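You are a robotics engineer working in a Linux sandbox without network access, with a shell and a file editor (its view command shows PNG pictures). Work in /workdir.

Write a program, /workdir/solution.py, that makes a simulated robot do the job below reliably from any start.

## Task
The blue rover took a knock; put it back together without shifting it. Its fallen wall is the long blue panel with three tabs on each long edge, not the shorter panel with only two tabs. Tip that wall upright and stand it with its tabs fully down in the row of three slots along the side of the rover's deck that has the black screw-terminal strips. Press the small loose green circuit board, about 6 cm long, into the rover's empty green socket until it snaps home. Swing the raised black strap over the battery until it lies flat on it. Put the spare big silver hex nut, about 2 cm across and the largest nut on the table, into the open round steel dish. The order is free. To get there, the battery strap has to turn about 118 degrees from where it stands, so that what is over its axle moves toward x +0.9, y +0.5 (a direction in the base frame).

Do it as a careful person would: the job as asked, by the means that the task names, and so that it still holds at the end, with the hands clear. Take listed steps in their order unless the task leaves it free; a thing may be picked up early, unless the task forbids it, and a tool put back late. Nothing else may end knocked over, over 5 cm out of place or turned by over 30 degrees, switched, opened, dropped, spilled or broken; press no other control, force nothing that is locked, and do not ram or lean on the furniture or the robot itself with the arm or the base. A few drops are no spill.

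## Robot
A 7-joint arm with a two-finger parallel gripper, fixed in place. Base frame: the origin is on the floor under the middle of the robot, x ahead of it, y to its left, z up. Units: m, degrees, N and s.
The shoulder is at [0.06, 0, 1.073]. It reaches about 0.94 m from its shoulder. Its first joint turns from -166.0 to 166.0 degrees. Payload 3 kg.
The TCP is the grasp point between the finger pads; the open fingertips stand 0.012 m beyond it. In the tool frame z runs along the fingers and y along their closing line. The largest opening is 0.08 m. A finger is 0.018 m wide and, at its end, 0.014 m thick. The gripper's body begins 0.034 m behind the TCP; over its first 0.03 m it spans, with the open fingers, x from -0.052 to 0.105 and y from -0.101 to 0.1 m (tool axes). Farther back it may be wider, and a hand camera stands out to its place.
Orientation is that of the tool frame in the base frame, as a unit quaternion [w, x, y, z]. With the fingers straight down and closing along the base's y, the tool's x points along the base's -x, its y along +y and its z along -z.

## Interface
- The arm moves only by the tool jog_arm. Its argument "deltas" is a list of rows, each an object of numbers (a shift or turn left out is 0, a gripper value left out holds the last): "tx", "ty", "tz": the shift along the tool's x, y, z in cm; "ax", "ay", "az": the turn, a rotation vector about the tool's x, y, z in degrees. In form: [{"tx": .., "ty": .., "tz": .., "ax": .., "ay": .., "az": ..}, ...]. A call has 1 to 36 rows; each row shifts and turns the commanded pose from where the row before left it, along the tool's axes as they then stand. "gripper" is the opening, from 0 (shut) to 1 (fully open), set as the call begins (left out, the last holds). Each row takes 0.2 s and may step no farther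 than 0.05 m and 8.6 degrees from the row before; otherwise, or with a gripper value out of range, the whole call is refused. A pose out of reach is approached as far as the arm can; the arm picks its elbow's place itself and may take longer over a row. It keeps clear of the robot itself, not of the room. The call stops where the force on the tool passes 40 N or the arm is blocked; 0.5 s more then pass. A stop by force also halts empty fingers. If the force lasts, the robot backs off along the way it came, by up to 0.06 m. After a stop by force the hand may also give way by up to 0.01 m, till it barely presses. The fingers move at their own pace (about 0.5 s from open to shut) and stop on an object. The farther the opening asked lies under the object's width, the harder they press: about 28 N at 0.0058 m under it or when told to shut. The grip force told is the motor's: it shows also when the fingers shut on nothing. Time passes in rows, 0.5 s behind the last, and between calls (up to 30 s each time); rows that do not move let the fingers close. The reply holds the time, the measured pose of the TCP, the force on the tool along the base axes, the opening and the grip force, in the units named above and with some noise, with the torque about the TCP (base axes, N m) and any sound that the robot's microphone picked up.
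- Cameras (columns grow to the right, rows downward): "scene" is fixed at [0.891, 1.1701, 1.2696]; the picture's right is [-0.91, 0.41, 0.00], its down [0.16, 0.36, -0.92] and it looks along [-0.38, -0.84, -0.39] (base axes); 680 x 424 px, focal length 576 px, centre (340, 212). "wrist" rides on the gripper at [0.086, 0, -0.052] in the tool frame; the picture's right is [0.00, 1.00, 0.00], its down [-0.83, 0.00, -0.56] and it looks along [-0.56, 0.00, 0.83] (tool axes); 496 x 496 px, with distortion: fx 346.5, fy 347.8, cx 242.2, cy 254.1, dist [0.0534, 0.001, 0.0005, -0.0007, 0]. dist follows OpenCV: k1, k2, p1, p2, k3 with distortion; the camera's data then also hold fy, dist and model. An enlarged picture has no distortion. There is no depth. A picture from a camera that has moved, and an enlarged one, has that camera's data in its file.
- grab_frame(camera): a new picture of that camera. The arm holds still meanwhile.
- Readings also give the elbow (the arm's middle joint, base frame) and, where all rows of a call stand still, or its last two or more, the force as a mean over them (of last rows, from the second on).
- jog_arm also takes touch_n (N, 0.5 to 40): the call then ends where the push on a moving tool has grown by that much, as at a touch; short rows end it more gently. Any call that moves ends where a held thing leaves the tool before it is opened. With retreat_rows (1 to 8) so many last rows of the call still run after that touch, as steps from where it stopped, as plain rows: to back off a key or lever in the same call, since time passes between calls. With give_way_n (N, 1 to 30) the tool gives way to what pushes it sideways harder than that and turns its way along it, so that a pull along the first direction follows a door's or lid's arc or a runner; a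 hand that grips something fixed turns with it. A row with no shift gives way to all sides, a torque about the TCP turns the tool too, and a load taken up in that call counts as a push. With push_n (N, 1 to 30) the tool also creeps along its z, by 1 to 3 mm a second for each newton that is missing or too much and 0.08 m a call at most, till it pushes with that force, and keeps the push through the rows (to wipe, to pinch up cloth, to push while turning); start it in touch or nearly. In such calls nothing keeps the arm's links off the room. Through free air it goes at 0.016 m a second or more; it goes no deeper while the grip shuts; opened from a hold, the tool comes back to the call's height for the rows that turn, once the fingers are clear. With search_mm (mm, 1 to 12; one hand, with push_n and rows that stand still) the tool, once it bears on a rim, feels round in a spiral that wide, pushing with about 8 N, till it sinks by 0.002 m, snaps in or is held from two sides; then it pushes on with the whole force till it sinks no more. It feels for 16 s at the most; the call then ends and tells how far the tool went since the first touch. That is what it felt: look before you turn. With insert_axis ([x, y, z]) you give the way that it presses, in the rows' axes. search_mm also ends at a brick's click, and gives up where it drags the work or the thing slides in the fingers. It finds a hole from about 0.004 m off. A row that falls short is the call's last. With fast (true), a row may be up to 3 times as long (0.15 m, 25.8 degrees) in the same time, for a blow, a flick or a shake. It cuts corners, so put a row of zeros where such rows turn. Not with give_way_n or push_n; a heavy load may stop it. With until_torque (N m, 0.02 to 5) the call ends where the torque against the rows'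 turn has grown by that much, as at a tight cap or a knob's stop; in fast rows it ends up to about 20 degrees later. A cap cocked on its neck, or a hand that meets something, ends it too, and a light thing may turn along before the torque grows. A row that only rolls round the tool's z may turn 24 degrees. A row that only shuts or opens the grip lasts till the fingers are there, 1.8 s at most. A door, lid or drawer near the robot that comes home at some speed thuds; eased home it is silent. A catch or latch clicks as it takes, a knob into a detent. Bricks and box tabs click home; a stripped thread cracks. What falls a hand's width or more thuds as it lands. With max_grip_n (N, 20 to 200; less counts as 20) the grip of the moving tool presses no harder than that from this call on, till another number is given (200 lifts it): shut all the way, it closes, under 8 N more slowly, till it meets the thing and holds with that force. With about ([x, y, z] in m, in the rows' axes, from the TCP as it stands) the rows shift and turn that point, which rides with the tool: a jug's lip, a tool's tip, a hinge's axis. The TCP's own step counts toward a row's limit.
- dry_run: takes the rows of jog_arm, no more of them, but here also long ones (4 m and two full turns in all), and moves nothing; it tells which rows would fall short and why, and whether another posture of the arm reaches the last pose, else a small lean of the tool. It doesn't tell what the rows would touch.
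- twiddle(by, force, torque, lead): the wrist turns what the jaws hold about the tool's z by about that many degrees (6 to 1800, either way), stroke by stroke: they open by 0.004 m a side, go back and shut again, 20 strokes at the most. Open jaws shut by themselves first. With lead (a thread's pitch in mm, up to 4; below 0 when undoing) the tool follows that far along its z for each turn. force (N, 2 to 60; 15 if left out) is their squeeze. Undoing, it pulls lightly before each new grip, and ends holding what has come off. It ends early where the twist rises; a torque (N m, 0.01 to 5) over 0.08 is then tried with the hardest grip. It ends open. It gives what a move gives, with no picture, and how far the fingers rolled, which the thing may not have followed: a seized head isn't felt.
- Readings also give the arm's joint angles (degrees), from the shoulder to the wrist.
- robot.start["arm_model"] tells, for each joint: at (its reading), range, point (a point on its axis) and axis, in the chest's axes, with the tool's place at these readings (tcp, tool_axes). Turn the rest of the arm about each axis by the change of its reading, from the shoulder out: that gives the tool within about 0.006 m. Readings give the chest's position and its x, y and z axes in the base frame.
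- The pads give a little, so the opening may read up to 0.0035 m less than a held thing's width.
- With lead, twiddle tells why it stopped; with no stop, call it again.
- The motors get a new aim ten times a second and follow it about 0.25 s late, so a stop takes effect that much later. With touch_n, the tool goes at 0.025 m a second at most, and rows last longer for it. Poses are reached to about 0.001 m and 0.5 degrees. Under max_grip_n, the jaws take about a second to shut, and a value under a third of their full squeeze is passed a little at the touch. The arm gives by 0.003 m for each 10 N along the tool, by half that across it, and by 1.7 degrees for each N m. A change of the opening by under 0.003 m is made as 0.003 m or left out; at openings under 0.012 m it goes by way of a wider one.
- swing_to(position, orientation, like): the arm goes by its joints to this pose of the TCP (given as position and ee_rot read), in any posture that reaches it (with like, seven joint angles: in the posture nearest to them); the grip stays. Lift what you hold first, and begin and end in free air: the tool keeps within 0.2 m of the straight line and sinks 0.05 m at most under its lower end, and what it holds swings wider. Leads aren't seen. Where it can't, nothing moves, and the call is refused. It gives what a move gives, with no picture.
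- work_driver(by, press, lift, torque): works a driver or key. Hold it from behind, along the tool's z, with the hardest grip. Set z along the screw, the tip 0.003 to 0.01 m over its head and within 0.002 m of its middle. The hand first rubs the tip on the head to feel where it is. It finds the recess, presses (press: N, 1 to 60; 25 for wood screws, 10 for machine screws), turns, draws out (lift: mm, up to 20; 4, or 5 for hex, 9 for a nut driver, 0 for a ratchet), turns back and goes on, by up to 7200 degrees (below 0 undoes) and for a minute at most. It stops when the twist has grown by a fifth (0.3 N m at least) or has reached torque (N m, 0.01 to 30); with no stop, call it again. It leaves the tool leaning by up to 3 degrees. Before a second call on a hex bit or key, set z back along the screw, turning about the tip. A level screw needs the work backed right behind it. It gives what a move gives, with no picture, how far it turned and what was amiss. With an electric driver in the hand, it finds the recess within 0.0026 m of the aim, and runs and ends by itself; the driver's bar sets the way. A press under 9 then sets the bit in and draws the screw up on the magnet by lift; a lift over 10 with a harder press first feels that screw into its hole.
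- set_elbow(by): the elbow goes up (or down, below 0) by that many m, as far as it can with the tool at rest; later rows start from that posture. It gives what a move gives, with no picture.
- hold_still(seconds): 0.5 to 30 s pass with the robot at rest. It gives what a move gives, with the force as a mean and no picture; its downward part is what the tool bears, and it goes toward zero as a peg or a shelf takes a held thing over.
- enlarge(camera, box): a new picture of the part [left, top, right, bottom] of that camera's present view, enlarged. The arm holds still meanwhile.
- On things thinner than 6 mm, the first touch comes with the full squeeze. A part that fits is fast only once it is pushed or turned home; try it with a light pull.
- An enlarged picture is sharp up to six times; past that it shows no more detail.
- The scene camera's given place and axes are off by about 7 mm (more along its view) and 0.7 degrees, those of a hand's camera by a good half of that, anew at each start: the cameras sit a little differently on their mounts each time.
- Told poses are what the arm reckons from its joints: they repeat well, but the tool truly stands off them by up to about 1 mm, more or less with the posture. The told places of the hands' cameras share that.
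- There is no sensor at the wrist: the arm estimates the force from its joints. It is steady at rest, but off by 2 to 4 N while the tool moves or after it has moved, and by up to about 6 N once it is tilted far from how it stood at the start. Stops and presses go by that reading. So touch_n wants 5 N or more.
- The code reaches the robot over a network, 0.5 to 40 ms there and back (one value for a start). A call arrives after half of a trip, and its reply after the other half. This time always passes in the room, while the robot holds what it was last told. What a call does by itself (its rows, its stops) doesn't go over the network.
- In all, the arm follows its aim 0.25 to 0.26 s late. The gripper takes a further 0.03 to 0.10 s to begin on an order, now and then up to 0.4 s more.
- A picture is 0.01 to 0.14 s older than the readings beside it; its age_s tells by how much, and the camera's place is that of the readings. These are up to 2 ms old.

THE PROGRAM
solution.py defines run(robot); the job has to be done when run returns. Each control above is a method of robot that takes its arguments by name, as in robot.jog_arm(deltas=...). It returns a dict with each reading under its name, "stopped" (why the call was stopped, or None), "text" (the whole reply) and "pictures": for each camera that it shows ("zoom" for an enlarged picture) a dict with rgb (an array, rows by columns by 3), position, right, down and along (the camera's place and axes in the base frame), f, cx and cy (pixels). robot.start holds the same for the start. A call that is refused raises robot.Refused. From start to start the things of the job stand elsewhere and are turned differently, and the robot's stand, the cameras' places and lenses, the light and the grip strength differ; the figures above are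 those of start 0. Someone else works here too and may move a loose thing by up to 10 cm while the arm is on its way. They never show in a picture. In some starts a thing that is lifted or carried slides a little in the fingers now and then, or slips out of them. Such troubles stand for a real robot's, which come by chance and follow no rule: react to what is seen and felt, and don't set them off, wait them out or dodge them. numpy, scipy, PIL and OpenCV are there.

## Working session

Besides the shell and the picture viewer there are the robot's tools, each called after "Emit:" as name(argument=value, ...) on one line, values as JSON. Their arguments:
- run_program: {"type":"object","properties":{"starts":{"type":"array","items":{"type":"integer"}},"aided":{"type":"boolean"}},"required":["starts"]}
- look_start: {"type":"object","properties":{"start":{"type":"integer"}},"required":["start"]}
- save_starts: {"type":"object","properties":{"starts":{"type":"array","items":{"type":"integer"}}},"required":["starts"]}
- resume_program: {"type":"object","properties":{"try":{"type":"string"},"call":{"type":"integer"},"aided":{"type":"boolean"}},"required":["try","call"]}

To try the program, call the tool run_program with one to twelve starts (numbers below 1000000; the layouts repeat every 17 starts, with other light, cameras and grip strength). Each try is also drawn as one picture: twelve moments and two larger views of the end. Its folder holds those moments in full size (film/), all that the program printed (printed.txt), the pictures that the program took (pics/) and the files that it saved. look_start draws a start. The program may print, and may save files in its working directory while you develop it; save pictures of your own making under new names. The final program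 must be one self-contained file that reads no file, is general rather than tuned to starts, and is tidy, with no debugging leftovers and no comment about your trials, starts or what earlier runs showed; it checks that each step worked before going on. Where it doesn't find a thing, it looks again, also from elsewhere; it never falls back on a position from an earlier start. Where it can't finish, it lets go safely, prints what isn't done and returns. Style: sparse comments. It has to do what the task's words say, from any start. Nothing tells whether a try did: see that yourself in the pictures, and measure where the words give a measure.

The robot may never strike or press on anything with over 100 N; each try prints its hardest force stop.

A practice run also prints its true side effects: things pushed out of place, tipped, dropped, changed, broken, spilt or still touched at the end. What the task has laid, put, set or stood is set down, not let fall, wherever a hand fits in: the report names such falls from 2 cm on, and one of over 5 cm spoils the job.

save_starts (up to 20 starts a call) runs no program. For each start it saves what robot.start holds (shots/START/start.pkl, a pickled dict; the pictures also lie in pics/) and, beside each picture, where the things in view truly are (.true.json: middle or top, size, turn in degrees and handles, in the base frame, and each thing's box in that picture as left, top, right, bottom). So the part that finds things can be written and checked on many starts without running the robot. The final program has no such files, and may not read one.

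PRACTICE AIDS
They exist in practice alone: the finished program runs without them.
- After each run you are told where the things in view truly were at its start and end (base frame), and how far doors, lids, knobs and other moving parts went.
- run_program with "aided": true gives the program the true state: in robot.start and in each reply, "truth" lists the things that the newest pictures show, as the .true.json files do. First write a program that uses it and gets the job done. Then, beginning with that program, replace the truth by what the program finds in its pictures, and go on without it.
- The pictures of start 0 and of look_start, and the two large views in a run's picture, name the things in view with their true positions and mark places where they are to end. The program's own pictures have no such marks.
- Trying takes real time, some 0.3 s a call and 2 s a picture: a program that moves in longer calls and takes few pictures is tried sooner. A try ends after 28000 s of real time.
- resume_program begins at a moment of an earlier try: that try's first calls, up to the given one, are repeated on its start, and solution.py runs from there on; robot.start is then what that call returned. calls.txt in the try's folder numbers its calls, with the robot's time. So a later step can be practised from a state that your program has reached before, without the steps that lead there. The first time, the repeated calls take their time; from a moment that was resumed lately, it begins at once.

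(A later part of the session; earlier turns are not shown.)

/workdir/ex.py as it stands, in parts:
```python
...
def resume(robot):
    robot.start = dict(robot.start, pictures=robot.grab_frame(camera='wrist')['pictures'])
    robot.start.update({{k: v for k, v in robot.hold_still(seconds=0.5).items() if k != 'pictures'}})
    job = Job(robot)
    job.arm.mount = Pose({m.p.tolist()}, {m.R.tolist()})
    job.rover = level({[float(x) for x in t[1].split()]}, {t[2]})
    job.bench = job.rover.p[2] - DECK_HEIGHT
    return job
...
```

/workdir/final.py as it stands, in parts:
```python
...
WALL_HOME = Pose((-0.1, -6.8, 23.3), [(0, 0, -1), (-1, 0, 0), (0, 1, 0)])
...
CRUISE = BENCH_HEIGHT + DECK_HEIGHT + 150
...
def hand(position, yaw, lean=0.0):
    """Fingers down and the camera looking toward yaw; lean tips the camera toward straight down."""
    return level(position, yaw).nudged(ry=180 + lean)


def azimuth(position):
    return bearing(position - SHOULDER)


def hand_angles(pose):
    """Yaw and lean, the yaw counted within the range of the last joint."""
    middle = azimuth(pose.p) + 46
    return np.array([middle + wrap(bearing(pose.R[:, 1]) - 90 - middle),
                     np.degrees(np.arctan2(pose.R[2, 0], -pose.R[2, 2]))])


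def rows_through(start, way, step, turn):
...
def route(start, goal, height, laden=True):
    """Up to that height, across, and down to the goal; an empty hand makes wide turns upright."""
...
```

```bash
cd /workdir; sed -n 1,420p src/e_job.py
```

```text
# ---------------------------------------------------------------- the job

TRIES = 8
SPIRAL = np.array([(0.14 * angle * np.cos(angle), 0.14 * angle * np.sin(angle)) for angle in 3.5 * np.arange(40) ** 0.5])

Grasp = namedtuple('Grasp', 'tool width gap')


class Job:
    def __init__(self, robot):
        self.arm, self.rover, self.bench = Arm(robot), None, BENCH_HEIGHT
        self.wall = Part('wall', WALL, guess_wall, 150, (12, 8, 4, 2, 1), 0.8, 0.7)
        self.board = Part('board', BOARD, guess_board, 38, (4, 2.5, 1.5, 0.7), 0.35, 0.6)
        self.nut = Part('nut', NUT, guess_nut, 20, (2.5, 1.5, 1, 0.6), 0.4, 0.75)
        self.dish = Part('dish', dish_edges, guess_dish, 60, (4, 3, 2, 1), 1.2, 0.5)
        self.put_down = self.board_print = self.yard = self.wall_home = None
        self.strap_pressed = self.board_snapped = self.board_pressed = False

    def see_to(self, is_done, step):
        """Repeats the step till it is seen to be done; returns what is amiss if it never is."""
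        amiss = 'it did not hold'
        for attempt in range(TRIES + 1):
            try:
                if is_done():
                    return None
                if attempt < TRIES:
                    step()
            except (Trouble, self.arm.robot.Refused) as trouble:
                amiss = str(trouble)
                self.recover()
        return amiss

    def recover(self):
        """Sets down what is still in the fingers and lifts the hand clear."""
        arm = self.arm
        with suppress(Trouble, arm.robot.Refused):
            if self.put_down and arm.gap > 4:
                far = apart(arm.aim.p, self.put_down.p) > 20
                arm.move(*route(arm.aim, self.put_down + 25 * UP, self.rover.p[2] + 90 if far else 0), step=15)
                arm.feel_to(self.put_down, 6, 20)
        with suppress(Trouble, arm.robot.Refused):
            self.let_go()

    # ---- finding things

    def look_down(self, spot, height, lean=CAMERA_LEAN):
        """Puts the camera straight over the spot, or as near to that as the arm reaches."""
        now = hand_angles(self.arm.aim)[0]
        for lean in (lean, 50):
            for yaw in sorted(azimuth(spot) + np.array([-90, 90, 135, 170]), key=lambda y: abs(y - now)):
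                pose = self.arm.looking_at(spot, height, yaw, lean)
                if self.arm.reaches(pose):
                    self.arm.travel(pose, gripper=1.0)
                    return True
        return False

    def spots_about(self, middle, spacing, height):
        """Places ahead of the robot and in its reach, to the left of middle first."""
        around = [level((*middle[:2], height), azimuth(middle) + angle)((spacing, 0, 0))
                  for angle in (110, 70, -110, -70, 0, 150, -150)]
        return [spot for spot in around if 300 < apart(spot, SHOULDER) < 850]

    def find_rover(self):
        arm, height = self.arm, BENCH_HEIGHT + DECK_HEIGHT
        picture = arm.robot.grab_frame(camera='scene')['pictures']['scene']
        ahead = np.array([600, 0, height])
        patches = find_patches(View(picture, told_place(picture)), ahead, 700, BLUE, DECK_SIZE, 0.1)
        spots = [patch.p for patch in patches if 300 < apart(patch.p, SHOULDER) < 850]
        spots += [ahead] + self.spots_about(ahead, 330, height)
        arm.move(arm.aim + 0.4 * (spots[0] - arm.aim.p) * [1, 1, 0])
        for spot in spots:
            for _ in range(2):
                if not self.look_down(spot, 380):
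                    break
                view = arm.look()
                patches = find_patches(view, spot, 280, BLUE, DECK_SIZE, 0.15, 1)
                if not patches:
                    break
                guesses = [patches[0].nudged(rz=yaw).nudged(*-DECK_MIDDLE) for yaw in range(0, 360, 90)]
                score, rover = best_fit([view], rover_edges, guesses, (14, 10, 6, 4, 2, 1), 1, (20, 20, 8, 0, 0, 5))
                if score > 0.7 and apart(rover(DECK_MIDDLE), spot) < 100:
                    return self.calibrate(rover, view)
                spot = patches[0].p
        raise Trouble('the rover was not found')

    def calibrate(self, rover, view):
        """Views of the deck from all sides give both the rover's pose and the camera's true mount."""
        arm, middle = self.arm, rover(DECK_MIDDLE)
        ways = np.array([(-80, 0, 270), (0, 0, 270), (90, 34, 260), (120, 0, 270), (170, 34, 340)])
        views = [view] + arm.look_around(middle, ways + (azimuth(middle), 0, 0))
        rover, correction = fit(views, rover_edges, rover, (20, 20, 8, 0, 0, 5),
                                (24, 18, 14, 11, 8, 6, 4, 3, 2, 1.5, 1), (4, 4, 8, 0.6, 0.6, 0.6))
        if agreement(views, rover_edges, rover, 1) < 0.7:
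            raise Trouble('the views of the rover disagree')
        arm.mount, self.rover, self.bench = arm.mount @ correction, rover, rover.p[2] - DECK_HEIGHT

    def measure_rover(self, over, *targets):
        """The rover as it shows from the posture of work, in which the arm's own errors cancel."""
        arm = self.arm
        poses = (hand(self.rover(over), self.rover.yaw + yaw) for yaw in (-90, 90))
        pose = next(filter(arm.reaches, poses), None)
        if pose is None:
            raise Trouble('the rover is out of reach')
        arm.travel(pose, gripper=1.0)
        views = [arm.look()] + [arm.look(self.rover(target), 50) for target in targets]
        score, rover = best_fit(views, rover_edges, [self.rover], (5, 3, 2, 1, 0.7), 0.6, (3, 3, 1, 0, 0, 0.5))
        if score < 0.6:
            self.find_rover()
            raise Trouble('the rover was not where it had been')
        return rover

    def seek(self, part, spot, half):
        """Looks for the part on the bench about the spot, from where the camera is."""
        for guesses in part.guess(self.arm.look(), np.array([*spot[:2], self.bench]), half):
            if self.off_deck(guesses[0].p) > 0 and part.confirm([self.arm.look(guesses[0].p, part.radius)], guesses):
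                return True
        return False

    def locate(self, part):
        known = [other.pose.p for other in (part, self.dish, self.nut) if other.pose]
        for spot in known[:2] + self.spots_about(self.rover(DECK_MIDDLE), 350, self.bench):
            spot = np.array([*spot[:2], self.bench])
            if self.look_down(spot, 390) and self.seek(part, spot, 280):
                return
        raise Trouble(f'the {part.name} was not found')

    def check_place(self, part):
        if not part.confirm([self.arm.look(part.pose.p, part.radius)], [part.pose]):
            raise Trouble(f'the {part.name} has left its place')

    def off_deck(self, points):
        return (abs(self.rover.inverse()(points) - DECK_MIDDLE)[..., :2] - np.divide(DECK_SIZE, 2)).max(-1)

    # ---- handling things

    def floor(self, points):
        """How high the bench, the rover or the dish may reach under each point."""
        heights = np.where(self.off_deck(points) < 28, DECK_HEIGHT + 40, 3)
        if self.dish.pose:
            heights = np.maximum(heights, (apart(points, self.dish.pose.p) < DISH_RADIUS + 20) * (DISH_HEIGHT + 5))
        return self.bench + heights

    def clear(self, tool):
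        body = tool(HAND_POINTS)
        return (body[:, 2] > self.floor(body)).all()

    def approach(self, part, grasps, distance):
        """Stops that far short of a workable grasp, another one after each miss; returns it in the part's axes."""
        arm = self.arm
        workable = (g for g in grasps if self.clear(g.tool) and arm.reaches(g.tool.nudged(z=-distance), g.tool))
        workable = list(islice(workable, part.blocked + 1))
        if not workable:
            raise Trouble(f'there is no way to the {part.name}')
        tool, part.width, gap = workable[part.blocked % len(workable)]
        arm.travel(tool.nudged(z=-distance), gripper=gap / FULL_GAP)
        return part.pose.inverse() @ tool

    def take(self, part, grasp, beyond=0):
        """Shuts the fingers on the part, the grasp given in its axes; returns its pose in the tool's axes."""
        arm, tool = self.arm, part.pose @ grasp
        if not arm.feel_to(tool, beyond, down=tool.R[:, 2]):
            part.blocked += 1
            raise Trouble(f'something is in the way at the {part.name}')
        arm.grip(0)
        self.check_hold(part)
        self.put_down, held = arm.pose, arm.pose.inverse() @ part.pose
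        return held + (0, grasp.inverse().p[1] - held.p[1], 0)

    def check_hold(self, part):
        if not -3.5 < self.arm.gap - part.width < 2.5:
            raise Trouble(f'the {part.name} is not in the fingers')

    def carry(self, part, held, *way):
        try:
            self.arm.move(*way, step=14)
            self.check_hold(part)
        finally:
            part.pose = self.arm.pose @ held

    def let_go(self, rise=40):
        self.put_down = None
        self.arm.grip(min(self.arm.gap + 7, FULL_GAP))
        self.arm.move(self.arm.aim + rise * UP, step=10)

    # ---- the strap

    def strap_is_flat(self):
        if not (self.strap_pressed and self.look_down(self.rover(STRAP_AXLE + (25, 0, 0)), 230)):
            return False
        view = self.arm.look()
        green = [tint(view.sample(view.project(self.rover(STRAP_AXLE + lattice(range(12, 44, 3), ys, [3])))[None]),
                      GREEN).mean() for ys in (range(-6, 7, 3), range(-45, -25, 3))]
        return green[0] < 0.3 * green[1]

    def shut_strap(self):
        arm = self.arm
        for yaw in (0, 180):
            way = [hand(self.rover(STRAP_AXLE + (x, 0, z + FINGERTIP)), self.rover.yaw + yaw)
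                   for x, z in ((-50, 90), (-48, 34), (5, 34), (25, 28), (30, 12), (30, 3))]
            if arm.reaches(*way):
                break
        arm.travel(way[0], gripper=0.0)
        arm.move(way[1], step=10, touch_n=12)
        arm.move(*way[2:5], step=5, touch_n=12)
        if not arm.feel_to(way[5], 5):
            raise Trouble('the strap does not go down')
        arm.press(8)
        self.strap_pressed = True
        arm.move(way[5] + 70 * UP, step=15)

    # ---- the nut

    def nut_is_in_dish(self):
        self.locate(self.dish)
        floor = self.dish.pose.p + DISH_FLOOR * UP
        view = self.arm.look(floor, 40)
        return any(apart(guesses[0].p, floor) < 32 and self.nut.confirm([view], guesses)
                   for guesses in guess_nut(view, floor, 35))

    def stow_nut(self):
        arm, nut, dish = self.arm, self.nut, self.dish
        self.locate(nut)
        spot = np.array([*nut.pose.p[:2], self.bench + 0.7])
        tools = [hand(spot, nut.pose.yaw + turn, lean).nudged(z=-FINGERTIP - 0.15 * abs(lean))
                 for lean in (0, -15) for turn in range(30, 360, 60)]

        def awkwardness(tool):
            crowding = max(0, DISH_RADIUS + 12 - apart(tool([(0, 24, 0), (0, -24, 0)]), dish.pose.p).min())
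            return 20 * crowding + abs(hand_angles(tool) - (azimuth(spot) + 20, 0)) @ (1, 20)

        grasp = self.approach(nut, [Grasp(tool, NUT_FLATS, 28) for tool in sorted(tools, key=awkwardness)], 45)
        self.check_place(nut)
        held = self.take(nut, grasp)
        spot = dish.pose.p + UP * (DISH_FLOOR + 1)
        yaws = hand_angles(arm.aim)[0], azimuth(spot)
        drops = (hand(spot, yaw, lean).nudged(z=-FINGERTIP) for yaw, lean in zip(yaws, (0, -15)))
        drop = next((drop for drop in drops if arm.reaches(drop + 12 * (drop.p - SHOULDER) / 800)), None)
        if drop is None:
            raise Trouble('the dish is out of reach')
        self.carry(nut, held, *route(arm.aim, drop + 30 * UP, drop.p[2] + 30))
        drop = dish.pose.inverse() @ drop
        self.check_place(dish)
        if not arm.feel_to(dish.pose @ drop, 5, 4):
            raise Trouble('something is in the way in the dish')
        self.let_go()

    # ---- the board

    def trace_board(self):
        """Finds the board by its print near where it was last; false if it does not show there."""
        arm, board = self.arm, self.board
        height = self.rover(SEAT.p)[2] if self.off_deck(board.pose.p) < 20 else self.bench
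        spot = np.array([*board.pose.p[:2], height])
        self.look_down(spot, 330 if height == self.bench else 230)
        for shift in sorted(lattice((-60, 0, 60), (-60, 0, 60), [0]), key=np.linalg.norm):
            pose = self.board_print.find([arm.look(spot + shift, 50)], height)
            if pose:
                views = [arm.look(pose.p, 40)]
                self.look_down(pose.p, 330 if height == self.bench else 230, 10)
                board.pose = self.board_print.find(views + [arm.look(pose.p, 40)], pose.p[2]) or pose
                return True
        return False

    def board_is_on(self, seat):
        off = seat.inverse() @ self.board.pose
        return np.linalg.norm(off.p[:2]) < 2.3 and off.tilt < 8 and abs(off.R[0, 1]) < 0.1

    def lay_board(self, seat, on_bench):
        arm, board = self.arm, self.board
        if on_bench:
            tools = [hand((*board.pose.p[:2], self.bench + FINGERTIP), board.pose.yaw + turn) for turn in (0, 180)]
            grasp = self.approach(board, [Grasp(tool, BOARD_WIDTH, 31) for tool in tools], 45)
            self.check_place(board)
        else:
            tools = [board.pose @ hand(SHIELD + FINGERTIP * UP, turn) for turn in (0, 180, 90, -90)]
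            tools.sort(key=lambda tool: abs(tool.R[2, 1]) // 0.1)
            grasp = self.approach(board, [Grasp(tool, SHIELD_WIDTH, 16) for tool in tools], 30)
            arm.settle(board.pose @ grasp.nudged(z=-10), 0.5, 0)
        held = self.take(board, grasp, 3.5)
        place = seat @ held.inverse()
        place = hand(place.p, hand_angles(place)[0])
        height = place.p[2] + (22 if apart(arm.pose.p, place.p) > 20 else 4)
        self.carry(board, held, *route(arm.aim + 4 * UP, place + 6 * UP, height))
        arm.settle(place + 6 * UP, 0.35, 25)
        self.check_hold(board)
        arm.feel_to(place, 3)
        self.let_go(25)

    def seat_board(self):
        arm, board = self.arm, self.board
        arm.sounds = ''
        seat = self.measure_rover(SEAT.p + 65 * UP, SEAT.p) @ SEAT
        thumb = hand(seat.p + UP * (FINGERTIP + 2.5), hand_angles(arm.aim)[0])
        on_bench = not (self.board_print and self.trace_board()) or board.pose.p[2] < self.bench + 4
        if on_bench:
            self.locate(board)
            self.board_print = self.board_print or Print(board.view, board.pose, 1.2, (25, 9.5))
        if self.board_pressed or not self.board_is_on(seat):
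            self.board_pressed = False
            self.lay_board(seat, on_bench)
            if not (self.trace_board() and self.board_is_on(seat)):
                raise Trouble('the board lies beside its seat')
        arm.travel(thumb + 20 * UP, gripper=0.0)
        arm.settle(thumb + 6 * UP, 0.5, 0)
        self.board_pressed = arm.feel_to(thumb, 4)
        for force in (10, 14, 18, 22, 26, 30):
            if self.board_pressed and 'snap' not in arm.sounds:
                arm.press(force)
        self.board_snapped = 'snap' in arm.sounds
        arm.move(thumb + 50 * UP, step=10)

    # ---- the wall

    def wall_laid(self, pose):
        """The wall let down onto the bench from this pose: on its tabs if they point downward, else flat."""
        spot = level((*pose.p[:2], self.bench), pose.yaw)
        if pose.R[2, 1] > 0.6:
            return spot.nudged(z=WALL_FOOT, rx=90)
        return spot.nudged(z=SHEET / 2, rx=0 if pose.R[2, 2] > 0 else 180)

    def wall_is_at(self, pose, within):
        return abs(self.wall.pose(WALL.points) - pose(WALL.points)).max() < within

    def trace_wall(self):
        """Finds the wall near where it was last, however it stands or leans; false if it does not show there."""
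        wall = self.wall
        spot = np.array([*wall.pose.p[:2], self.bench + 60])
        ways = np.array([(60, 34, 360), (0, 0, 340), (70, 0, 340), (150, 0, 340)])
        views = self.arm.look_around(spot, ways + (azimuth(spot), 0, 0))
        if len(views) < 3:
            return False
        guesses = [level(spot, wall.pose.yaw).nudged(*shift, rx=roll)
                   for shift in lattice((-70, 0, 70), (-60, 0, 60), (-30, 50)) for roll in (0, 90)]
        for _ in range(2):
            guesses = [flip for pose in fit_inside(views, WALL.points, BLUE, guesses, self.bench)[:3] for flip in flips(pose)]
        score, pose = best_fit(views, WALL, guesses[::4], (4, 2, 1), 0.8, (3, 3, 3, 3, 1, 1))
        if score > 0.45:
            wall.pose = pose
            if self.wall_is_at(self.wall_laid(pose), 3):
                wall.pose = self.wall_laid(pose)
        return score > 0.45

    def find_wall(self):
        wall = self.wall
        if wall.pose:
            spot = np.array([*wall.pose.p[:2], self.bench])
            if self.look_down(spot, 390) and self.seek(wall, spot, 280) or self.trace_wall():
                return
        self.locate(wall)
        if not self.yard:
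            # The wall is tipped and turned where it was found lying, though well off the rover.
            self.yard = level(wall.pose.p, bearing(wall.pose.R[:, 1]) - 90)
            self.yard += self.way_out([wall.pose.p], 180)

    def way_out(self, points, distance):
        """The shortest shift that brings the points that far off the deck."""
        shifts = (length * sign * axis for length in range(0, 700, 5) for sign in (1, -1) for axis in self.rover.R.T[:2])
        return next(shift for shift in shifts if (self.off_deck(points + shift) > distance).all())

    def wall_in_yard(self):
        pose = self.wall.pose
        if self.wall_laid(pose).tilt < 45:
            return self.yard.nudged(ry=0 if pose.R[2, 2] > 0 else 180)
        turn = 0 if abs(wrap(pose.yaw - self.yard.yaw)) < 90 else 180
        return self.wall_laid(self.yard.nudged(y=-WALL_FOOT - SHEET / 2, rz=turn).nudged(rx=90))

    def wall_grasps(self):
        """By its faces if it stands, across it if it lies, else by a middle tab."""
        pose, grasps = self.wall.pose, []
        along, across, normal = pose.R.T
        depth = -5.3 * normal[2]
        for side in (1, -1):
            if across[2] > 0.8:
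                grasps.append(Grasp(pointing(pose((0, 19, 0)), -across, side * normal), SHEET, 36))
            if abs(normal[2]) > 0.8:
                grasps.append(Grasp(pointing(pose((0, 0, depth)), -UP, side * across), 72.7, FULL_GAP))
        for lean in (0, 30, -30, -55):
            for x, y, width in MIDDLE_TABS:
                for side in (1, -1):
                    tool = pointing((0, 0, 0), -UP, side * along).nudged(ry=lean)
                    tip = pose((x, y + np.sign(y) * 9 * abs(tool.R[:, 0] @ across), depth)) + UP * abs(lean * normal[2]) / 7
                    if np.sign(y) * across @ tool.R[:, 2] < 0.15:
                        grasps.append(Grasp(tool + tip, width, 56))
        return [grasp._replace(tool=grasp.tool.nudged(z=-FINGERTIP)) for grasp in grasps]

    def shift_wall(self):
        """Brings the wall back to the yard from where it was put or where it fell."""
        arm, wall, goal = self.arm, self.wall, self.wall_in_yard()
        change = goal @ wall.pose.inverse()
        grasp = self.approach(wall, (grasp for grasp in self.wall_grasps()
                                     if self.clear(change @ grasp.tool) and arm.reaches(change @ grasp.tool)), 40)
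        if self.wall_is_at(self.wall_laid(wall.pose), 1):
            self.check_place(wall)
        held = self.take(wall, grasp)
        self.put_down, points = None, wall.pose(WALL.points)
        out = self.way_out(points[points[:, 2] < self.rover.p[2] - 25], 30)
        self.carry(wall, held, arm.aim + 3 * UP, arm.aim + 3 * UP + out)
        self.put_down = place = goal @ held.inverse()
        across = (goal.p - wall.pose.p) * [1, 1, 0]
        points = np.vstack([wall.pose(WALL.points) + t * across for t in np.linspace(0, 1, 15)])
        lifted = arm.aim + UP * max(5, (self.floor(points) - points[:, 2]).max() + 15)
        levelled = self.wall_laid(wall.pose + across) @ held.inverse() + 35 * UP
        self.carry(wall, held, lifted, lifted + across, levelled, *route(levelled, place + 25 * UP, levelled.p[2]))
        arm.feel_to(place, 6, 20)
        wall.pose = goal
        self.let_go(60)

    def tip_wall(self):
        arm, wall = self.arm, self.wall
        x, _, width = MIDDLE_TABS[0]
        tool = hand(wall.pose((x, 33.4, 0)), bearing(wall.pose.R[:, 1]), 35).nudged(z=-FINGERTIP)
        grasp = self.approach(wall, [Grasp(tool, width, 56)], 50)
        self.check_place(wall)
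        held, tool = self.take(wall, grasp), wall.pose @ grasp
        self.put_down = None
        hinge = level(wall.pose((0, -WALL_FOOT, 0)) - UP * SHEET / 2, bearing(wall.pose.R[:, 1]) - 90)
        swings = [hinge.nudged(rx=angle) @ hinge.inverse() for angle in range(0, 91, 6)]
        upright = swings[-1] @ wall.pose
        self.carry(wall, held, *[swing @ tool + 3 * UP for swing in swings])
        arm.feel_to(swings[-1] @ tool, 5)
```

```bash
cd /workdir; sed -n '421,$p' src/e_job.py; cat hooks.py h_wall.py dv.py mk.sh ex.py
```

```text
        wall.pose = upright
        arm.grip(58)
        arm.move(arm.aim.nudged(z=-20) + 30 * UP, arm.aim.nudged(z=-20) + 80 * UP, step=15)

    def check_seat_in_hand(self, pattern):
        match = cv2.matchTemplate(self.arm.load_pattern(), pattern[4:-4, 40:-40], cv2.TM_CCOEFF_NORMED)
        if abs(match.max(0).argmax() - 40) > 5:
            raise Trouble('the wall has slid in the fingers')

    def slot_wall(self):
        arm, wall = self.arm, self.wall
        rover = self.measure_rover((0, 15, 75), (0, 55, 0), (0, -25, 0))
        home = rover @ WALL_HOME
        tools = [hand(wall.pose((0, 31.5, 0)), wall.pose.yaw + turn) for turn in (0, 180)]
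        change = home @ wall.pose.inverse()
        grasp = self.approach(wall, (Grasp(tool, SHEET, 40) for tool in tools if arm.reaches(change @ tool)), 40)
        self.check_place(wall)
        held = self.take(wall, grasp)
        pattern = arm.load_pattern()
        held = arm.pose.inverse() @ fit([arm.look()], WALL, arm.pose @ held, (0, 0, 1, 0, 0.3, 0), (1.5, 1, 0.6, 0.4))[0]
        place = home @ held.inverse()
        place, over = hand(place.p, hand_angles(place)[0]), (SHEET + 15) * UP
        turned = Pose(arm.aim.p, place.R)
        self.carry(wall, held, *route(arm.aim, turned + 30 * UP, turned.p[2] + 30))
        self.put_down = turned
        self.check_seat_in_hand(pattern)
        lead = rover.R[:, 1] * ((turned.p - place.p) @ rover.R[:, 1])
        for share in (1, 0.5, 0):
            self.carry(wall, held, place + over + share * lead)
            self.check_seat_in_hand(pattern)
        arm.settle(place + (SHEET + 3) * UP, 0.3, 85)
        self.check_hold(wall)
        if not arm.feel_to(place + SHEET * UP, 4):
            raise Trouble('something is in the way over the slots')
        for step in np.diff(SPIRAL, axis=0):
            if arm.pose.p[2] < place.p[2] + SHEET - 2.5:
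                break
            arm.rub(*step, 5)
        arm.aim = arm.pose
        if not arm.feel_to(place + (arm.pose.p - place.p) * [1, 1, 0], 3, 2):
            raise Trouble('the tabs do not go into the slots')
        arm.press(8)
        wall.pose = self.wall_home = home
        self.let_go(50)

    def stand_wall(self):
        self.wall_home = None
        self.find_wall()
        if not self.wall_is_at(self.wall_in_yard(), 20) or not self.wall_is_at(self.wall_laid(self.wall.pose), 1):
            self.shift_wall()
            self.find_wall()
            if not self.wall_is_at(self.wall_in_yard(), 20):
                raise Trouble('the wall did not stay where it was put')
        if self.wall.pose.tilt < 45:
            self.tip_wall()
        self.slot_wall()

    def wall_is_home(self):
        if not self.wall_home:
            return False
        home, yaw = self.wall_home, self.rover.yaw + 180
        views = self.arm.look_around(home.p, ((yaw, 10, 270), (yaw, -10, 270)))
        score, pose = best_fit(views, wall_top_edges, [home], (6, 4, 2, 1), 0.8, (2, 4, 1, 0.5, 0.5, 2))
        return score > 0.6 and abs((home.inverse() @ pose)(WALL.points) - WALL.points).max() < 4


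def run(robot):
    job = Job(robot)
    amiss = job.see_to(lambda: job.rover, job.find_rover)
    if amiss:
        print('Nothing is done:', amiss)
        return
    steps = {'the strap is not shut': (job.strap_is_flat, job.shut_strap),
             'the nut is not in the dish': (job.nut_is_in_dish, job.stow_nut),
             'the board is not in its socket': (lambda: job.board_snapped, job.seat_board),
             'the wall is not in its slots': (job.wall_is_home, job.stand_wall)}
    for name, step in steps.items():
        amiss = job.see_to(*step)
        if amiss:
            print(f'Not done, {name}: {amiss}')




import pickle as _pk
np.set_printoptions(precision=2, suppress=True, linewidth=200)
_views, _log = [], open('trace.txt', 'w')
def _say(*a): print(*a, file=_log, flush=True)
def _fmt(x):
    if isinstance(x, Pose): return f'<{x.p} z{x.R[:, 2]} yaw{x.yaw:.2f}>'
    if isinstance(x, Part): return x.name
    if isinstance(x, (float, np.floating)): return f'{x:.2f}'
    if isinstance(x, (tuple, list)): return '(' + ', '.join(map(_fmt, x)) + ')'
    return '' if callable(x) or isinstance(x, (View, Arm, Job)) else str(x)
def _keep(look):
    def wrapped(self, *a, **k):
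        v = look(self, *a, **k); n = len(_views); _views.append(1); v.n = n
        d = dict(v.__dict__, rgb=v.rgb.astype(np.uint8), camera=(v.camera.p, v.camera.R), tool=(self.pose.p, self.pose.R))
        _pk.dump(d, open(f'v{n:03d}.pkl', 'wb'))
        return v
    return wrapped
Arm.look = _keep(Arm.look)
def _trace(owner, name, after):
    f = getattr(owner, name)
    def wrapped(self, *a, **k):
        try: r = f(self, *a, **k)
        except Exception as e:
            _say(f'{name}{_fmt(a)} RAISED {e!r}'); raise
        _say(f'v{len(_views) - 1} {name} {after(self, a, r)}'); return r
    setattr(owner, name, wrapped)
def _state(s): return f'at {s.pose.p} F{s.force} gap {s.gap:.1f} {(s.stopped or "")[11:45]}'
def _err(s, g): e = g.inverse() @ s.pose; return f'err {e.p} {e.twist}'
_trace(Arm, 'feel_to', lambda s, a, r: f'{r} ' + _err(s, a[0]) + ' ' + _state(s))
_trace(Arm, 'settle', lambda s, a, r: _err(s, a[0]))
_trace(Arm, 'press', lambda s, a, r: f'{a} ' + _state(s))
_trace(Arm, 'rub', lambda s, a, r: _state(s))
_trace(Arm, 'grip', lambda s, a, r: f'{_fmt(a)} ' + _state(s))
_trace(Job, 'calibrate', lambda s, a, r: f'{_fmt(s.rover)} mount {s.arm.mount.p}')
_trace(Job, 'locate', lambda s, a, r: f'{a[0].name} {_fmt(a[0].pose)} rel {s.rover.inverse()(a[0].pose.p)}')
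_trace(Job, 'measure_rover', lambda s, a, r: _fmt(s.rover.inverse() @ r))
_trace(Job, 'trace_board', lambda s, a, r: f'{r} ' + _fmt((s.rover @ SEAT).inverse() @ s.board.pose))
for _n in ('strap_is_flat', 'nut_is_in_dish', 'wall_in_hand', 'take', 'shut_strap', 'stow_nut', 'seat_board', 'tip_wall', 'stand_wall', 'wall_is_home', 'shift_wall', 'find_rover', 'board_is_on'):
    if hasattr(Job, _n): _trace(Job, _n, lambda s, a, r: f'{_fmt(a[:1])} -> {_fmt(r)}')
_recover = Job.recover
def _recover2(self):
    import sys
    print('T:', str(sys.exc_info()[1])[:70], (self.rover or Pose()).inverse()(self.arm.pose.p).round()); _recover(self)
Job.recover = _recover2
_bf = best_fit
def best_fit(views, shape, guesses, *a, **k):
    s, p = _bf(views, shape, guesses, *a, **k)
    name = {id(WALL): 'wall', id(BOARD): 'board', id(NUT): 'nut', id(dish_edges): 'dish', id(rover_edges): 'rover', id(wall_top_edges): 'top'}.get(id(shape), '?')
    _say(f'   fit {name} v{getattr(views[0], "n", -1)} {s:.2f} {_fmt(p)}')
    if p is not None: _pk.dump((name, [getattr(v, 'n', -1) for v in views], p.p, p.R, s, [(g.p, g.R) for g in guesses]), open('fits.pk', 'ab'))
    return s, p
_read = Arm.read
def _read2(self, reply):
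    _read(self, reply); self.force = np.array(reply['ft_force'])
    if reply.get('heard') or (reply['stopped'] and 'changed by as much' not in reply['stopped']): _say('  !!', reply.get('heard'), reply['stopped'], _state(self))
Arm.read = _read2
for _n in ('trace_wall', 'find_wall'):
    _trace(Job, _n, lambda s, a, r: f'{r} {_fmt(s.rover.inverse() @ s.wall.pose)} x{(s.rover.inverse() @ s.wall.pose).R[:, 0]}')
_trace(Job, 'slot_wall', lambda s, a, r: '')
_mt = cv2.matchTemplate
def _mt2(*a):
    m = _mt(*a); _say('  pattern', m.max(0).argmax() - 40, m.max(1).argmax() - 4, f'{m.max():.2f} at0 {m[:, 38:43].max():.2f}'); return m
cv2.matchTemplate = _mt2

# ---- practice harness: forced wall drops
def _truth(job, name):
    r = job.arm.robot.grab_frame(camera='wrist')
    for t in r.get('truth', []):
        if t['name'] == name: return job.rover.inverse()(1000 * np.array(t['centre'])).round(1), round(t['yaw'] - job.rover.yaw), t.get('tilt')
_carry = Job.carry
def _carry2(self, part, held, *way):
    arm = self.arm
    if part is self.wall and DROPS and len(way) == 1:
        a, b = self.rover.inverse()(arm.aim.p), self.rover.inverse()(way[0].p)
        if b[1] < DROPS[0] <= a[1] and abs(a[0]) < 10:
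            u = DROPS.pop(0)
            _carry(self, part, held, way[0] + self.rover.R[:, 1] * (u + 15 - b[1]))
            arm.jog([arm.aim + self.rover.R[:, 1] * -28], 14, gripper=0.3)
            part.pose = arm.pose @ held
            arm.jog([arm.aim + 30 * UP], 14); arm.grip(0)
            raise Trouble(f'forced drop at {u}')
    return _carry(self, part, held, *way)
Job.carry = _carry2
_fw = Job.find_wall
def _fw2(self):
    try: _fw(self)
    finally:
        w = self.rover.inverse() @ self.wall.pose
        print(' est', w.p.round(1), 'x', w.R[:, 0], 'y', w.R[:, 1], 'true', _truth(self, 'slotted wall panel'))
Job.find_wall = _fw2
def run(robot):
    global DROPS, TRIES
    rng = np.random.default_rng(int(robot.start['pictures']['wrist']['f'] * 1000))
    DROPS = [int(u) for u in rng.uniform((140, 20, 140), (300, 160, 260))]
    job = Job(robot)
    job.see_to(lambda: job.rover, job.find_rover)
    job.locate(job.dish)
    print(job.see_to(job.wall_is_home, job.stand_wall))
import sys, glob, pickle, numpy as np, cv2, time
exec(''.join(open(f).read() for f in sorted(glob.glob('/workdir/src/*.py'))))
np.set_printoptions(precision=2, suppress=True, linewidth=170)
def draw(view, shape, pose, im=None, k=2, reach=1.2):
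    if im is None: im = cv2.resize((255*(view.rgb/255)**0.75).astype(np.uint8)[..., ::-1], None, fx=k, fy=k, interpolation=cv2.INTER_CUBIC)
    m = view.match(shape, pose, reach)
    if len(m):
        e = misses(view, m, pose)
        for p, q, ok, s in zip(view.project(pose(m[:, :3])), e, m[:, 8], m[:, 7]):
            cv2.circle(im, tuple(np.int32(((p + 0.5) * k - 0.5) * 16)), 16, (0, 255, 0) if ok and abs(q) < max(1, 0.6 * s) else (0, 0, 255), -1, cv2.LINE_AA, 4)
    return im
def sheet(ims, cols, f='v/m.png'):
    ims = list(ims); h = max(i.shape[0] for i in ims); w = max(i.shape[1] for i in ims)
    ims = [np.pad(i, ((0, h - i.shape[0]), (0, w - i.shape[1]), (0, 0))) for i in ims]
    while len(ims) % cols: ims.append(np.zeros_like(ims[0]))
    cv2.imwrite(f, np.vstack([np.hstack(ims[i:i + cols]) for i in range(0, len(ims), cols)]))
def oldview(f, mount=None, gap=80):
    p = pickle.load(open(f, 'rb')); tool = Pose(p['tcp'] * 1000, p['R'])
    v = View(p, told_place(p) if mount is None else tool @ mount, gap); v.tool = tool; v.name = f.split('/')[-1][:-4]
    return v

def calview(p, gap=80):
    q = dict(p, f=p['K'][0,0], fy=p['K'][1,1], cx=p['K'][0,2]+.5, cy=p['K'][1,2]+.5)
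    v = View(q, Pose(p['c']*1000, p['A']), gap); v.name = p['name']; return v
def seg_fit(views, poses, a, b, kind, reach=2.5, free_z=False):
    """refine a level segment: returns new ends"""
    a, b = np.array(a, float), np.array(b, float); t = (b - a) / np.linalg.norm(b - a); n = np.cross(UP, t)
    for rc in (reach, reach / 2, 0.8):
        rows = []
        for v, pose in zip(views, poses):
            def shape(eye):
                e = segment(a, b, kind if kind != 'slot' else BLUE, 1)
                if kind == 'slot' and np.cross(t, UP) @ (eye - a) > 0: e[:, 6] = LIGHT
                return e
            m = v.match(shape, pose, rc); m = m[m[:, 8] > 0]
            if not len(m): continue
            e0 = misses(v, m, pose); e1 = misses(v, m, pose.nudged(*n * .1)); e2 = misses(v, m, pose.nudged(z=.1))
            s = (m[:, :3] - (a + b) / 2) @ t / np.linalg.norm(b - a) * 2
            rows.append(np.c_[e0, (e1 - e0) * 10, (e1 - e0) * 10 * s, (e2 - e0) * 10] / np.maximum(1, m[:, 7:8] * .3))
        R = np.vstack(rows); x = np.zeros(3)
        for sp in (4, 2, 1, 1, .7):
            w = 1 / (1 + ((R[:, 0] + R[:, 1:] @ x) / sp) ** 2) ** 2
            x = -np.linalg.solve(R[:, 1:].T * w @ R[:, 1:] + np.diag([.01, .1, .1 if free_z else 1e9]), R[:, 1:].T * w @ R[:, 0])
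        a = a + n * (x[0] - x[1]) + UP * x[2]; b = b + n * (x[0] + x[1]) + UP * x[2]
    return a, b, len(R), round(float(w.mean()), 2)
def getview(run, n, mount=None):
    d = pickle.load(open(glob.glob(f'/workdir/runs/{run[0]:03d}_start{run[1]}/v{n:03d}.pkl')[0], 'rb'))
    v = View.__new__(View); v.__dict__.update(d); v.rgb = np.float32(v.rgb); v.tool = Pose(*d['tool'])
    v.camera = Pose(*d['camera']) if mount is None else v.tool @ mount
    return v
def pic(v, k=1):
    im = cv2.resize((255*(v.rgb/255)**0.75).astype(np.uint8)[..., ::-1], None, fx=k, fy=k, interpolation=cv2.INTER_AREA if k < 1 else cv2.INTER_CUBIC)
    cv2.putText(im, str(v.n), (4, 16), 0, 0.55, (0, 255, 255), 2); return im
SH = dict(wall=WALL, board=BOARD, nut=NUT, dish=dish_edges, rover=rover_edges, top=wall_top_edges)
def fits(run):
    f = open(f'/workdir/runs/{run[0]:03d}_start{run[1]}/fits.pk', 'rb'); out = []
    while True:
        try: n, vs, p, R, s, g = pickle.load(f); out.append((n, vs, Pose(p, R), s, [Pose(*a) for a in g]))
        except EOFError: return out
def show(run, ns, cols=4, k=1):
    F = fits(run); ims = []
    for n in ns:
        v = getview(run, n); im = pic(v, k)
        for name, vs, p, s, g in F:
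            if n in vs: draw(v, SH[name], p, im, k); cv2.putText(im, f'{name} {s:.2f}', (50, 16), 0, 0.55, (0, 255, 255), 2)
        ims.append(im)
    sheet(ims, cols)

import re
def rover_of(run):
    t = re.search(r'calibrate <\[(.*?)\].*?yaw([-\d.]+)', open(f'/workdir/runs/{run[0]:03d}_start{run[1]}/trace.txt').read())
    return level([float(x) for x in t[1].split()], float(t[2]))
def ortho(v, rover, z, vr, ur, k=2, grid=50):
    vs, us = np.arange(vr[0], vr[1], 1 / k), np.arange(ur[1], ur[0], -1 / k)
    P = rover(lattice(vs, us, [z])); im = v.sample(v.project(P).reshape(len(us), len(vs), 2))
    im = (255 * (im / 255).clip(0, 1) ** 0.75).astype(np.uint8)[..., ::-1].copy(); im[~v.shows(P).reshape(im.shape[:2])] = 0
    for a in range(-1000, 1000, grid):
        x, y = int((a - vr[0]) * k), int((ur[1] - a) * k)
        cv2.putText(im, str(a), (x + 2, 12), 0, 0.45, (0, 255, 255), 1); cv2.putText(im, str(a), (2, y - 2), 0, 0.45, (0, 255, 255), 1)
        for b in range(-1000, 1000, grid): cv2.drawMarker(im, (x, int((ur[1] - b) * k)), (0, 255, 255), cv2.MARKER_CROSS, 7)
    return im
#!/bin/sh
cd /workdir; cat src/*.py > final.py; cat final.py hooks.py > solution.py; python3 -m pyflakes final.py 2>/dev/null; python3 -c "import final"
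"""usage: python3 ex.py RUN START body.py  -> solution.py that resumes with the calibration of that run"""
import sys, re
from dv import *
run = (int(sys.argv[1]), int(sys.argv[2]))
v = getview(run, 7); m = v.tool.inverse() @ v.camera
t = re.search(r'calibrate <\[(.*?)\].*?yaw([-\d.]+)', open(f'runs/{run[0]:03d}_start{run[1]}/trace.txt').read())
head = f'''
def resume(robot):
    robot.start = dict(robot.start, pictures=robot.grab_frame(camera='wrist')['pictures'])
    robot.start.update({{k: v for k, v in robot.hold_still(seconds=0.5).items() if k != 'pictures'}})
    job = Job(robot)
    job.arm.mount = Pose({m.p.tolist()}, {m.R.tolist()})
    job.rover = level({[float(x) for x in t[1].split()]}, {t[2]})
    job.bench = job.rover.p[2] - DECK_HEIGHT
    return job
'''
open('solution.py', 'w').write(open('final.py').read() + open('hooks.py').read() + head + open(sys.argv[3]).read())
```

```bash
cd /workdir; ./mk.sh; ls runs | tail -12; cat runs/027_start1/printed.txt; cut -c1-220 runs/027_start1/trace.txt | tail -90
```

```text
024_start19
024_start20
024_start21
025_start17
026_start11
026_start13
026_start18
026_start4
027_start1
027_start2
027_start3
027_start5
 est [-86.8 325.1 -78.6] x [0.01 1.   0.  ] y [-1.    0.01  0.  ] true (array([-87.3, 324.6, -78.7]), -90, 90)
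T: forced drop at 226 [ -1. 214. 111.]
 est [ -0.7 213.3  51.4] x [-0.01 -1.   -0.  ] y [-0. -0.  1.] true (array([  2.4, 246.4, -14.7]), 89, 22)
T: the wall was not found [-205. -157.  223.]
 est [ -0.7 213.3  51.4] x [-0.01 -1.   -0.  ] y [-0. -0.  1.] true (array([  2.4, 246.4, -14.7]), 89, 22)
T: the wall was not found [-204. -158.  221.]
 est [ -0.7 213.3  51.4] x [-0.01 -1.   -0.  ] y [-0. -0.  1.] true (array([  2.4, 246.4, -14.7]), 89, 22)
T: the wall was not found [-203. -158.  222.]
 est [ -0.7 213.3  51.4] x [-0.01 -1.   -0.  ] y [-0. -0.  1.] true (array([  2.4, 246.4, -14.7]), 89, 22)
T: the wall was not found [-203. -158.  221.]
 est [  0.9 241.  -17.7] x [-0.03 -0.95  0.32] y [0.03 0.32 0.95] true (array([  2.4, 246.4, -14.7]), 89, 22)
T: there is no way to the wall [ 11. 104. 211.]
 est [  1.8 243.8 -22.1] x [-0.03 -0.95  0.31] y [0.   0.31 0.95] true (array([  2.4, 246.4, -14.7]), 89, 22)
 est [-43.5 328.9 -48.8] x [-0. -1.  0.] y [ 0. -0.  1.] true (array([-44. , 329.3, -47.7]), 90, 0)
T: there is no way to the wall [ 1. 16. 74.]
 est [-43.5 328.9 -48.8] x [-0. -1.  0.] y [ 0. -0.  1.] true (array([-44. , 329.3, -47.7]), 90, 0)
T: the wall was not found [-203. -158.  222.]
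the wall was not found
   fit dish v7 0.98 <[331.14 709.33 739.71] z[0. 0. 1.] yaw-0.17>
v7 locate dish <[331.14 709.33 739.71] z[0. 0. 1.] yaw-0.17> rel [ 63.11 458.14 -85.  ]
v7 wall_is_home () -> False
   fit wall v9 0.44 <[262.88 530.11 746.06] z[-0. -0. -1.] yaw-59.78>
   fit wall v11 0.97 <[269.18 518.69 746.06] z[0. 0. 1.] yaw120.10>
v11 locate wall <[269.18 518.69 746.06] z[0. 0. 1.] yaw120.10> rel [-86.83 325.09 -78.65]
v11 find_wall None <[-86.83 325.09 -78.65] z[0. 0. 1.] yaw89.69> x[0.01 1.   0.  ]
   fit wall v12 1.00 <[269.1  518.57 746.06] z[0. 0. 1.] yaw120.15>
v12 feel_to True err [ 0.06 -0.39  0.31] [ 0.34  0.03 -0.  ] at [230.8 504.3 756. ] F[-0.8  0.  -1.6] gap 56.1 
v12 grip (0) at [230.7 504.2 756. ] F[-0.4  0.3 -2.3] gap 36.6 
v12 take (wall) -> <[27.4   6.5  31.31] z[ 0.57 -0.01 -0.82] yaw-90.10>
v12 feel_to True err [-0.07 -0.44 -0.91] [ 0.13  0.09 -0.5 ] at [311.8 551.4 817. ] F[1.2 0.1 0.9] gap 36.3 row 5: the force on the tool chang
v12 grip (58) at [311.9 551.4 817. ] F[ 0.4  1.1 -0.4] gap 58.4 
v12 tip_wall () -> None
   fit rover v13 0.98 <[508.13 282.2  824.44] z[0. 0. 1.] yaw30.41>
v15 measure_rover <[-0.47  0.18 -0.27] z[0. 0. 1.] yaw0.00>
   fit wall v16 0.95 <[307.19 541.   775.91] z[0.86 0.51 0.  ] yaw120.82>
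v16 feel_to True err [0.46 0.61 1.61] [-0.1   0.06 -0.1 ] at [306.9 540.3 805.8] F[0.  0.6 0.6] gap 39.9 
v16 grip (0) at [307.  540.4 805.9] F[0.3 0.9 0.7] gap 12.5 
v16 take (wall) -> <[-0.45 -0.   29.99] z[ 0. -1. -0.] yaw-179.90>
  pattern 0 0 0.53 at0 0.53
  pattern 0 0 0.54 at0 0.54
v20 grip (0) at [399.9 466.3 935.9] F[ 0.3  0.9 -2.5] gap 0.0 
slot_wall() RAISED Trouble('forced drop at 226')
stand_wall() RAISED Trouble('forced drop at 226')
v20 grip (7.00) at [399.9 466.3 935.9] F[ 0.3  1.  -2.6] gap 5.9 
v20 wall_is_home () -> False
   fit wall v22 0.24 <[436.03 406.37 820.33] z[ 0.87  0.5  -0.01] yaw-60.33>
v25 trace_wall False <[ -0.66 213.25  51.4 ] z[-1.    0.01 -0.  ] yaw-90.37> x[-0.01 -1.   -0.  ]
   fit wall v33 0.22 <[422.57 519.59 746.06] z[-0. -0. -1.] yaw-46.92>
locate(wall) RAISED Trouble('the wall was not found')
find_wall() RAISED Trouble('the wall was not found')
stand_wall() RAISED Trouble('the wall was not found')
v34 grip (80.00) at [ 411.5   43.5 1047.8] F[ 0.6  0.8 -0.4] gap 79.5 
v34 wall_is_home () -> False
   fit wall v36 0.35 <[403.32 465.04 809.66] z[-0.87 -0.49 -0.02] yaw119.07>
v38 trace_wall False <[ -0.66 213.25  51.4 ] z[-1.    0.01 -0.  ] yaw-90.37> x[-0.01 -1.   -0.  ]
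   fit wall v46 0.20 <[424.28 517.89 746.06] z[-0. -0. -1.] yaw-46.83>
locate(wall) RAISED Trouble('the wall was not found')
find_wall() RAISED Trouble('the wall was not found')
stand_wall() RAISED Trouble('the wall was not found')
v47 grip (80.00) at [ 412.3   42.5 1046.2] F[ 0.3  1.2 -0.7] gap 79.5 
v47 wall_is_home () -> False
   fit wall v49 0.38 <[404.51 462.71 808.41] z[-0.87 -0.49 -0.02] yaw119.00>
v51 trace_wall False <[ -0.66 213.25  51.4 ] z[-1.    0.01 -0.  ] yaw-90.37> x[-0.01 -1.   -0.  ]
   fit wall v59 0.21 <[428.32 513.16 746.06] z[0. 0. 1.] yaw-47.66>
locate(wall) RAISED Trouble('the wall was not found')
find_wall() RAISED Trouble('the wall was not found')
stand_wall() RAISED Trouble('the wall was not found')
v60 grip (80.00) at [ 413.3   43.6 1046.3] F[ 0.3 -0.3 -1.2] gap 79.5 
v60 wall_is_home () -> False
   fit wall v62 0.40 <[402.74 462.83 819.97] z[-0.88 -0.48  0.02] yaw118.78>
v64 trace_wall False <[ -0.66 213.25  51.4 ] z[-1.    0.01 -0.  ] yaw-90.37> x[-0.01 -1.   -0.  ]
   fit wall v72 0.18 <[433.21 506.19 746.06] z[0. 0. 1.] yaw131.75>
locate(wall) RAISED Trouble('the wall was not found')
find_wall() RAISED Trouble('the wall was not found')
stand_wall() RAISED Trouble('the wall was not found')
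v73 grip (80.00) at [ 413.5   43.1 1045.8] F[ 0.3  1.6 -1.1] gap 79.5 
v73 wall_is_home () -> False
   fit wall v75 0.56 <[387.38 490.53 807.02] z[-0.88 -0.48  0.02] yaw-61.21>
v77 trace_wall True <[  0.85 240.98 -17.69] z[-1.    0.04  0.02] yaw-91.62> x[-0.03 -0.95  0.32]
v77 find_wall None <[  0.85 240.98 -17.69] z[-1.    0.04  0.02] yaw-91.62> x[-0.03 -0.95  0.32]
shift_wall() RAISED Trouble('there is no way to the wall')
stand_wall() RAISED Trouble('there is no way to the wall')
v77 grip (80.00) at [ 465.6  378.1 1036. ] F[-1.2  0.1 -2.2] gap 79.5 
v77 wall_is_home () -> False
   fit wall v79 0.49 <[386.74 493.48 802.57] z[-0.88 -0.48 -0.01] yaw-61.23>
v82 trace_wall True <[  1.8  243.84 -22.14] z[-1.    0.03 -0.01] yaw-91.64> x[-0.03 -0.95  0.31]
v82 find_wall None <[  1.8  243.84 -22.14] z[-1.    0.03 -0.01] yaw-91.64> x[-0.03 -0.95  0.31]
v82 feel_to True err [-0.36 -0.16  1.22] [-0.07  0.11 -0.16] at [382.  502.1 831.1] F[ 1.1 -1.3  0.1] gap 36.0 
v82 grip (0) at [382.1 502.1 831.1] F[ 1.1 -1.2  0.2] gap 12.5 
v82 take (wall) -> <[ 0.25  0.   30.16] z[-0.  1.  0.] yaw0.16>
v82 feel_to True err [-0.35 -0.36  1.17] [ 0.1  -0.53  0.11] at [306.  540.8 804.9] F[-0.1 -0.2 -0.8] gap 12.5 row 23: the force on the tool chan
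v82 grip (19.50) at [305.9 540.4 805. ] F[-0.5 -0.6 -0.1] gap 19.5 
v82 shift_wall () -> None
   fit wall v84 0.99 <[304.66 543.88 776.07] z[-0.86 -0.5  -0.  ] yaw-59.73>
v86 trace_wall True <[-43.48 328.86 -48.8 ] z[-1.  0.  0.] yaw-90.14> x[-0. -1.  0.]
v86 find_wall None <[-43.48 328.86 -48.8 ] z[-1.  0.  0.] yaw-90.14> x[-0. -1.  0.]
   fit rover v87 0.98 <[508.12 282.3  824.74] z[0. 0. 1.] yaw30.41>
v89 measure_rover <[-0.43  0.28  0.03] z[0. 0. 1.] yaw-0.00>
slot_wall() RAISED Trouble('there is no way to the wall')
stand_wall() RAISED Trouble('there is no way to the wall')
v89 grip (80.00) at [501.  296.6 898.6] F[-0.1 -0.4 -1.4] gap 79.5 
v89 wall_is_home () -> False
v90 trace_wall False <[-43.48 328.86 -48.8 ] z[-1.  0.  0.] yaw-90.14> x[-0. -1.  0.]
locate(wall) RAISED Trouble('the wall was not found')
find_wall() RAISED Trouble('the wall was not found')
stand_wall() RAISED Trouble('the wall was not found')
v95 grip (80.00) at [ 413.    43.2 1047.2] F[ 0.7  0.4 -1. ] gap 79.5 
v95 wall_is_home () -> False
```

```bash
cd /workdir; ls runs/027_start1 | grep -v '^v' ; wc -l runs/027_start1/calls.txt; tail -120 runs/027_start1/calls.txt | cut -c1-200
```

```text
calls.txt
film
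film.png
fits.pk
pics
printed.txt
solution.py
trace.txt
450 runs/027_start1/calls.txt
331 366.6 s dry_run
332 370.3 s jog_arm
333 371.3 s hold_still
334 371.3 s grab_frame
335 371.4 s dry_run
336 377.1 s jog_arm
337 378.1 s hold_still
338 378.1 s grab_frame
339 378.1 s dry_run
340 381.4 s jog_arm
341 382.4 s hold_still
342 382.4 s grab_frame
343 382.4 s dry_run
344 385.7 s jog_arm
345 386.7 s hold_still
346 386.7 s grab_frame
347 386.7 s dry_run
348 390.1 s jog_arm
349 391.1 s hold_still
350 391.1 s grab_frame
351 393.7 s grab_frame
352 393.7 s dry_run
353 393.7 s dry_run
354 398.7 s jog_arm
355 405.0 s jog_arm
356 405.9 s jog_arm
357 407.0 s jog_arm
358 410.7 s jog_arm
359 416.0 s jog_arm
360 416.9 s jog_arm
361 418.8 s jog_arm
362 418.8 s dry_run
363 421.7 s jog_arm
364 422.7 s hold_still
365 422.7 s grab_frame
366 422.8 s dry_run
367 424.9 s jog_arm
368 425.9 s hold_still
369 425.9 s grab_frame
370 425.9 s dry_run
371 429.3 s jog_arm
372 430.3 s hold_still
373 430.3 s grab_frame
374 430.3 s dry_run
375 433.6 s jog_arm
376 434.6 s hold_still
377 434.6 s grab_frame
378 434.6 s dry_run
379 436.4 s grab_frame
380 436.4 s dry_run
381 443.5 s jog_arm
382 444.6 s hold_still
383 444.6 s grab_frame
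384 444.6 s enlarge
385 444.6 s enlarge
386 444.6 s dry_run
387 444.6 s dry_run
388 444.6 s dry_run
389 444.6 s dry_run
390 445.4 s jog_arm
391 446.9 s jog_arm
392 446.9 s dry_run
393 449.6 s jog_arm
394 450.6 s hold_still
395 450.6 s grab_frame
396 450.7 s dry_run
397 450.7 s dry_run
398 450.7 s dry_run
399 450.7 s dry_run
400 450.7 s dry_run
401 451.4 s jog_arm
402 452.4 s hold_still
403 452.4 s grab_frame
404 452.5 s dry_run
405 452.5 s dry_run
406 452.5 s dry_run
407 452.5 s dry_run
408 452.5 s dry_run
409 452.5 s dry_run
410 452.5 s dry_run
411 452.5 s dry_run
412 452.5 s dry_run
413 452.6 s dry_run
414 452.6 s dry_run
415 452.6 s dry_run
416 452.6 s dry_run
417 452.6 s dry_run
418 452.6 s dry_run
419 452.6 s dry_run
420 452.6 s dry_run
421 452.6 s dry_run
422 452.6 s dry_run
423 452.6 s dry_run
424 452.6 s dry_run
425 452.6 s dry_run
426 452.6 s dry_run
427 452.6 s dry_run
428 452.6 s dry_run
429 457.9 s jog_arm
430 458.9 s hold_still
431 458.9 s grab_frame
432 459.0 s dry_run
433 459.0 s dry_run
434 459.0 s dry_run
435 459.0 s dry_run
436 466.7 s jog_arm
437 470.4 s jog_arm
438 471.4 s hold_still
439 471.4 s grab_frame
440 471.4 s dry_run
441 476.0 s jog_arm
442 477.0 s hold_still
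443 477.0 s grab_frame
444 477.0 s dry_run
445 480.6 s jog_arm
446 481.6 s hold_still
447 481.6 s grab_frame
448 481.6 s grab_frame
449 482.3 s jog_arm
450 483.9 s jog_arm
```

```bash
cd /workdir; cat > b_dry.py <<'EOF'

def run(robot):
    job = resume(robot); arm = job.arm
    r = robot.hold_still(seconds=0.5); print(r['text'])
    print(hand_angles(arm.aim), azimuth(arm.aim.p))
    home = job.rover @ WALL_HOME
    for turn in (0, 180):
        goal = hand(home((0, 31.5, 0)), home.yaw + turn)
        rows = rows_through(arm.aim, route(arm.aim, goal, CRUISE, laden=False), 2000, 90)
        print(turn, hand_angles(goal), robot.dry_run(deltas=rows)['text'])
        goal = hand(job.rover((-44, 329, -17)), home.yaw + turn)
        rows = rows_through(arm.aim, route(arm.aim, goal, CRUISE, laden=False), 2000, 90)
        print(turn, hand_angles(goal), robot.dry_run(deltas=rows)['text'])
    print(robot.start.get('arm_model'))
EOF
python3 ex.py 27 1 b_dry.py
```

```text
(no output)
```

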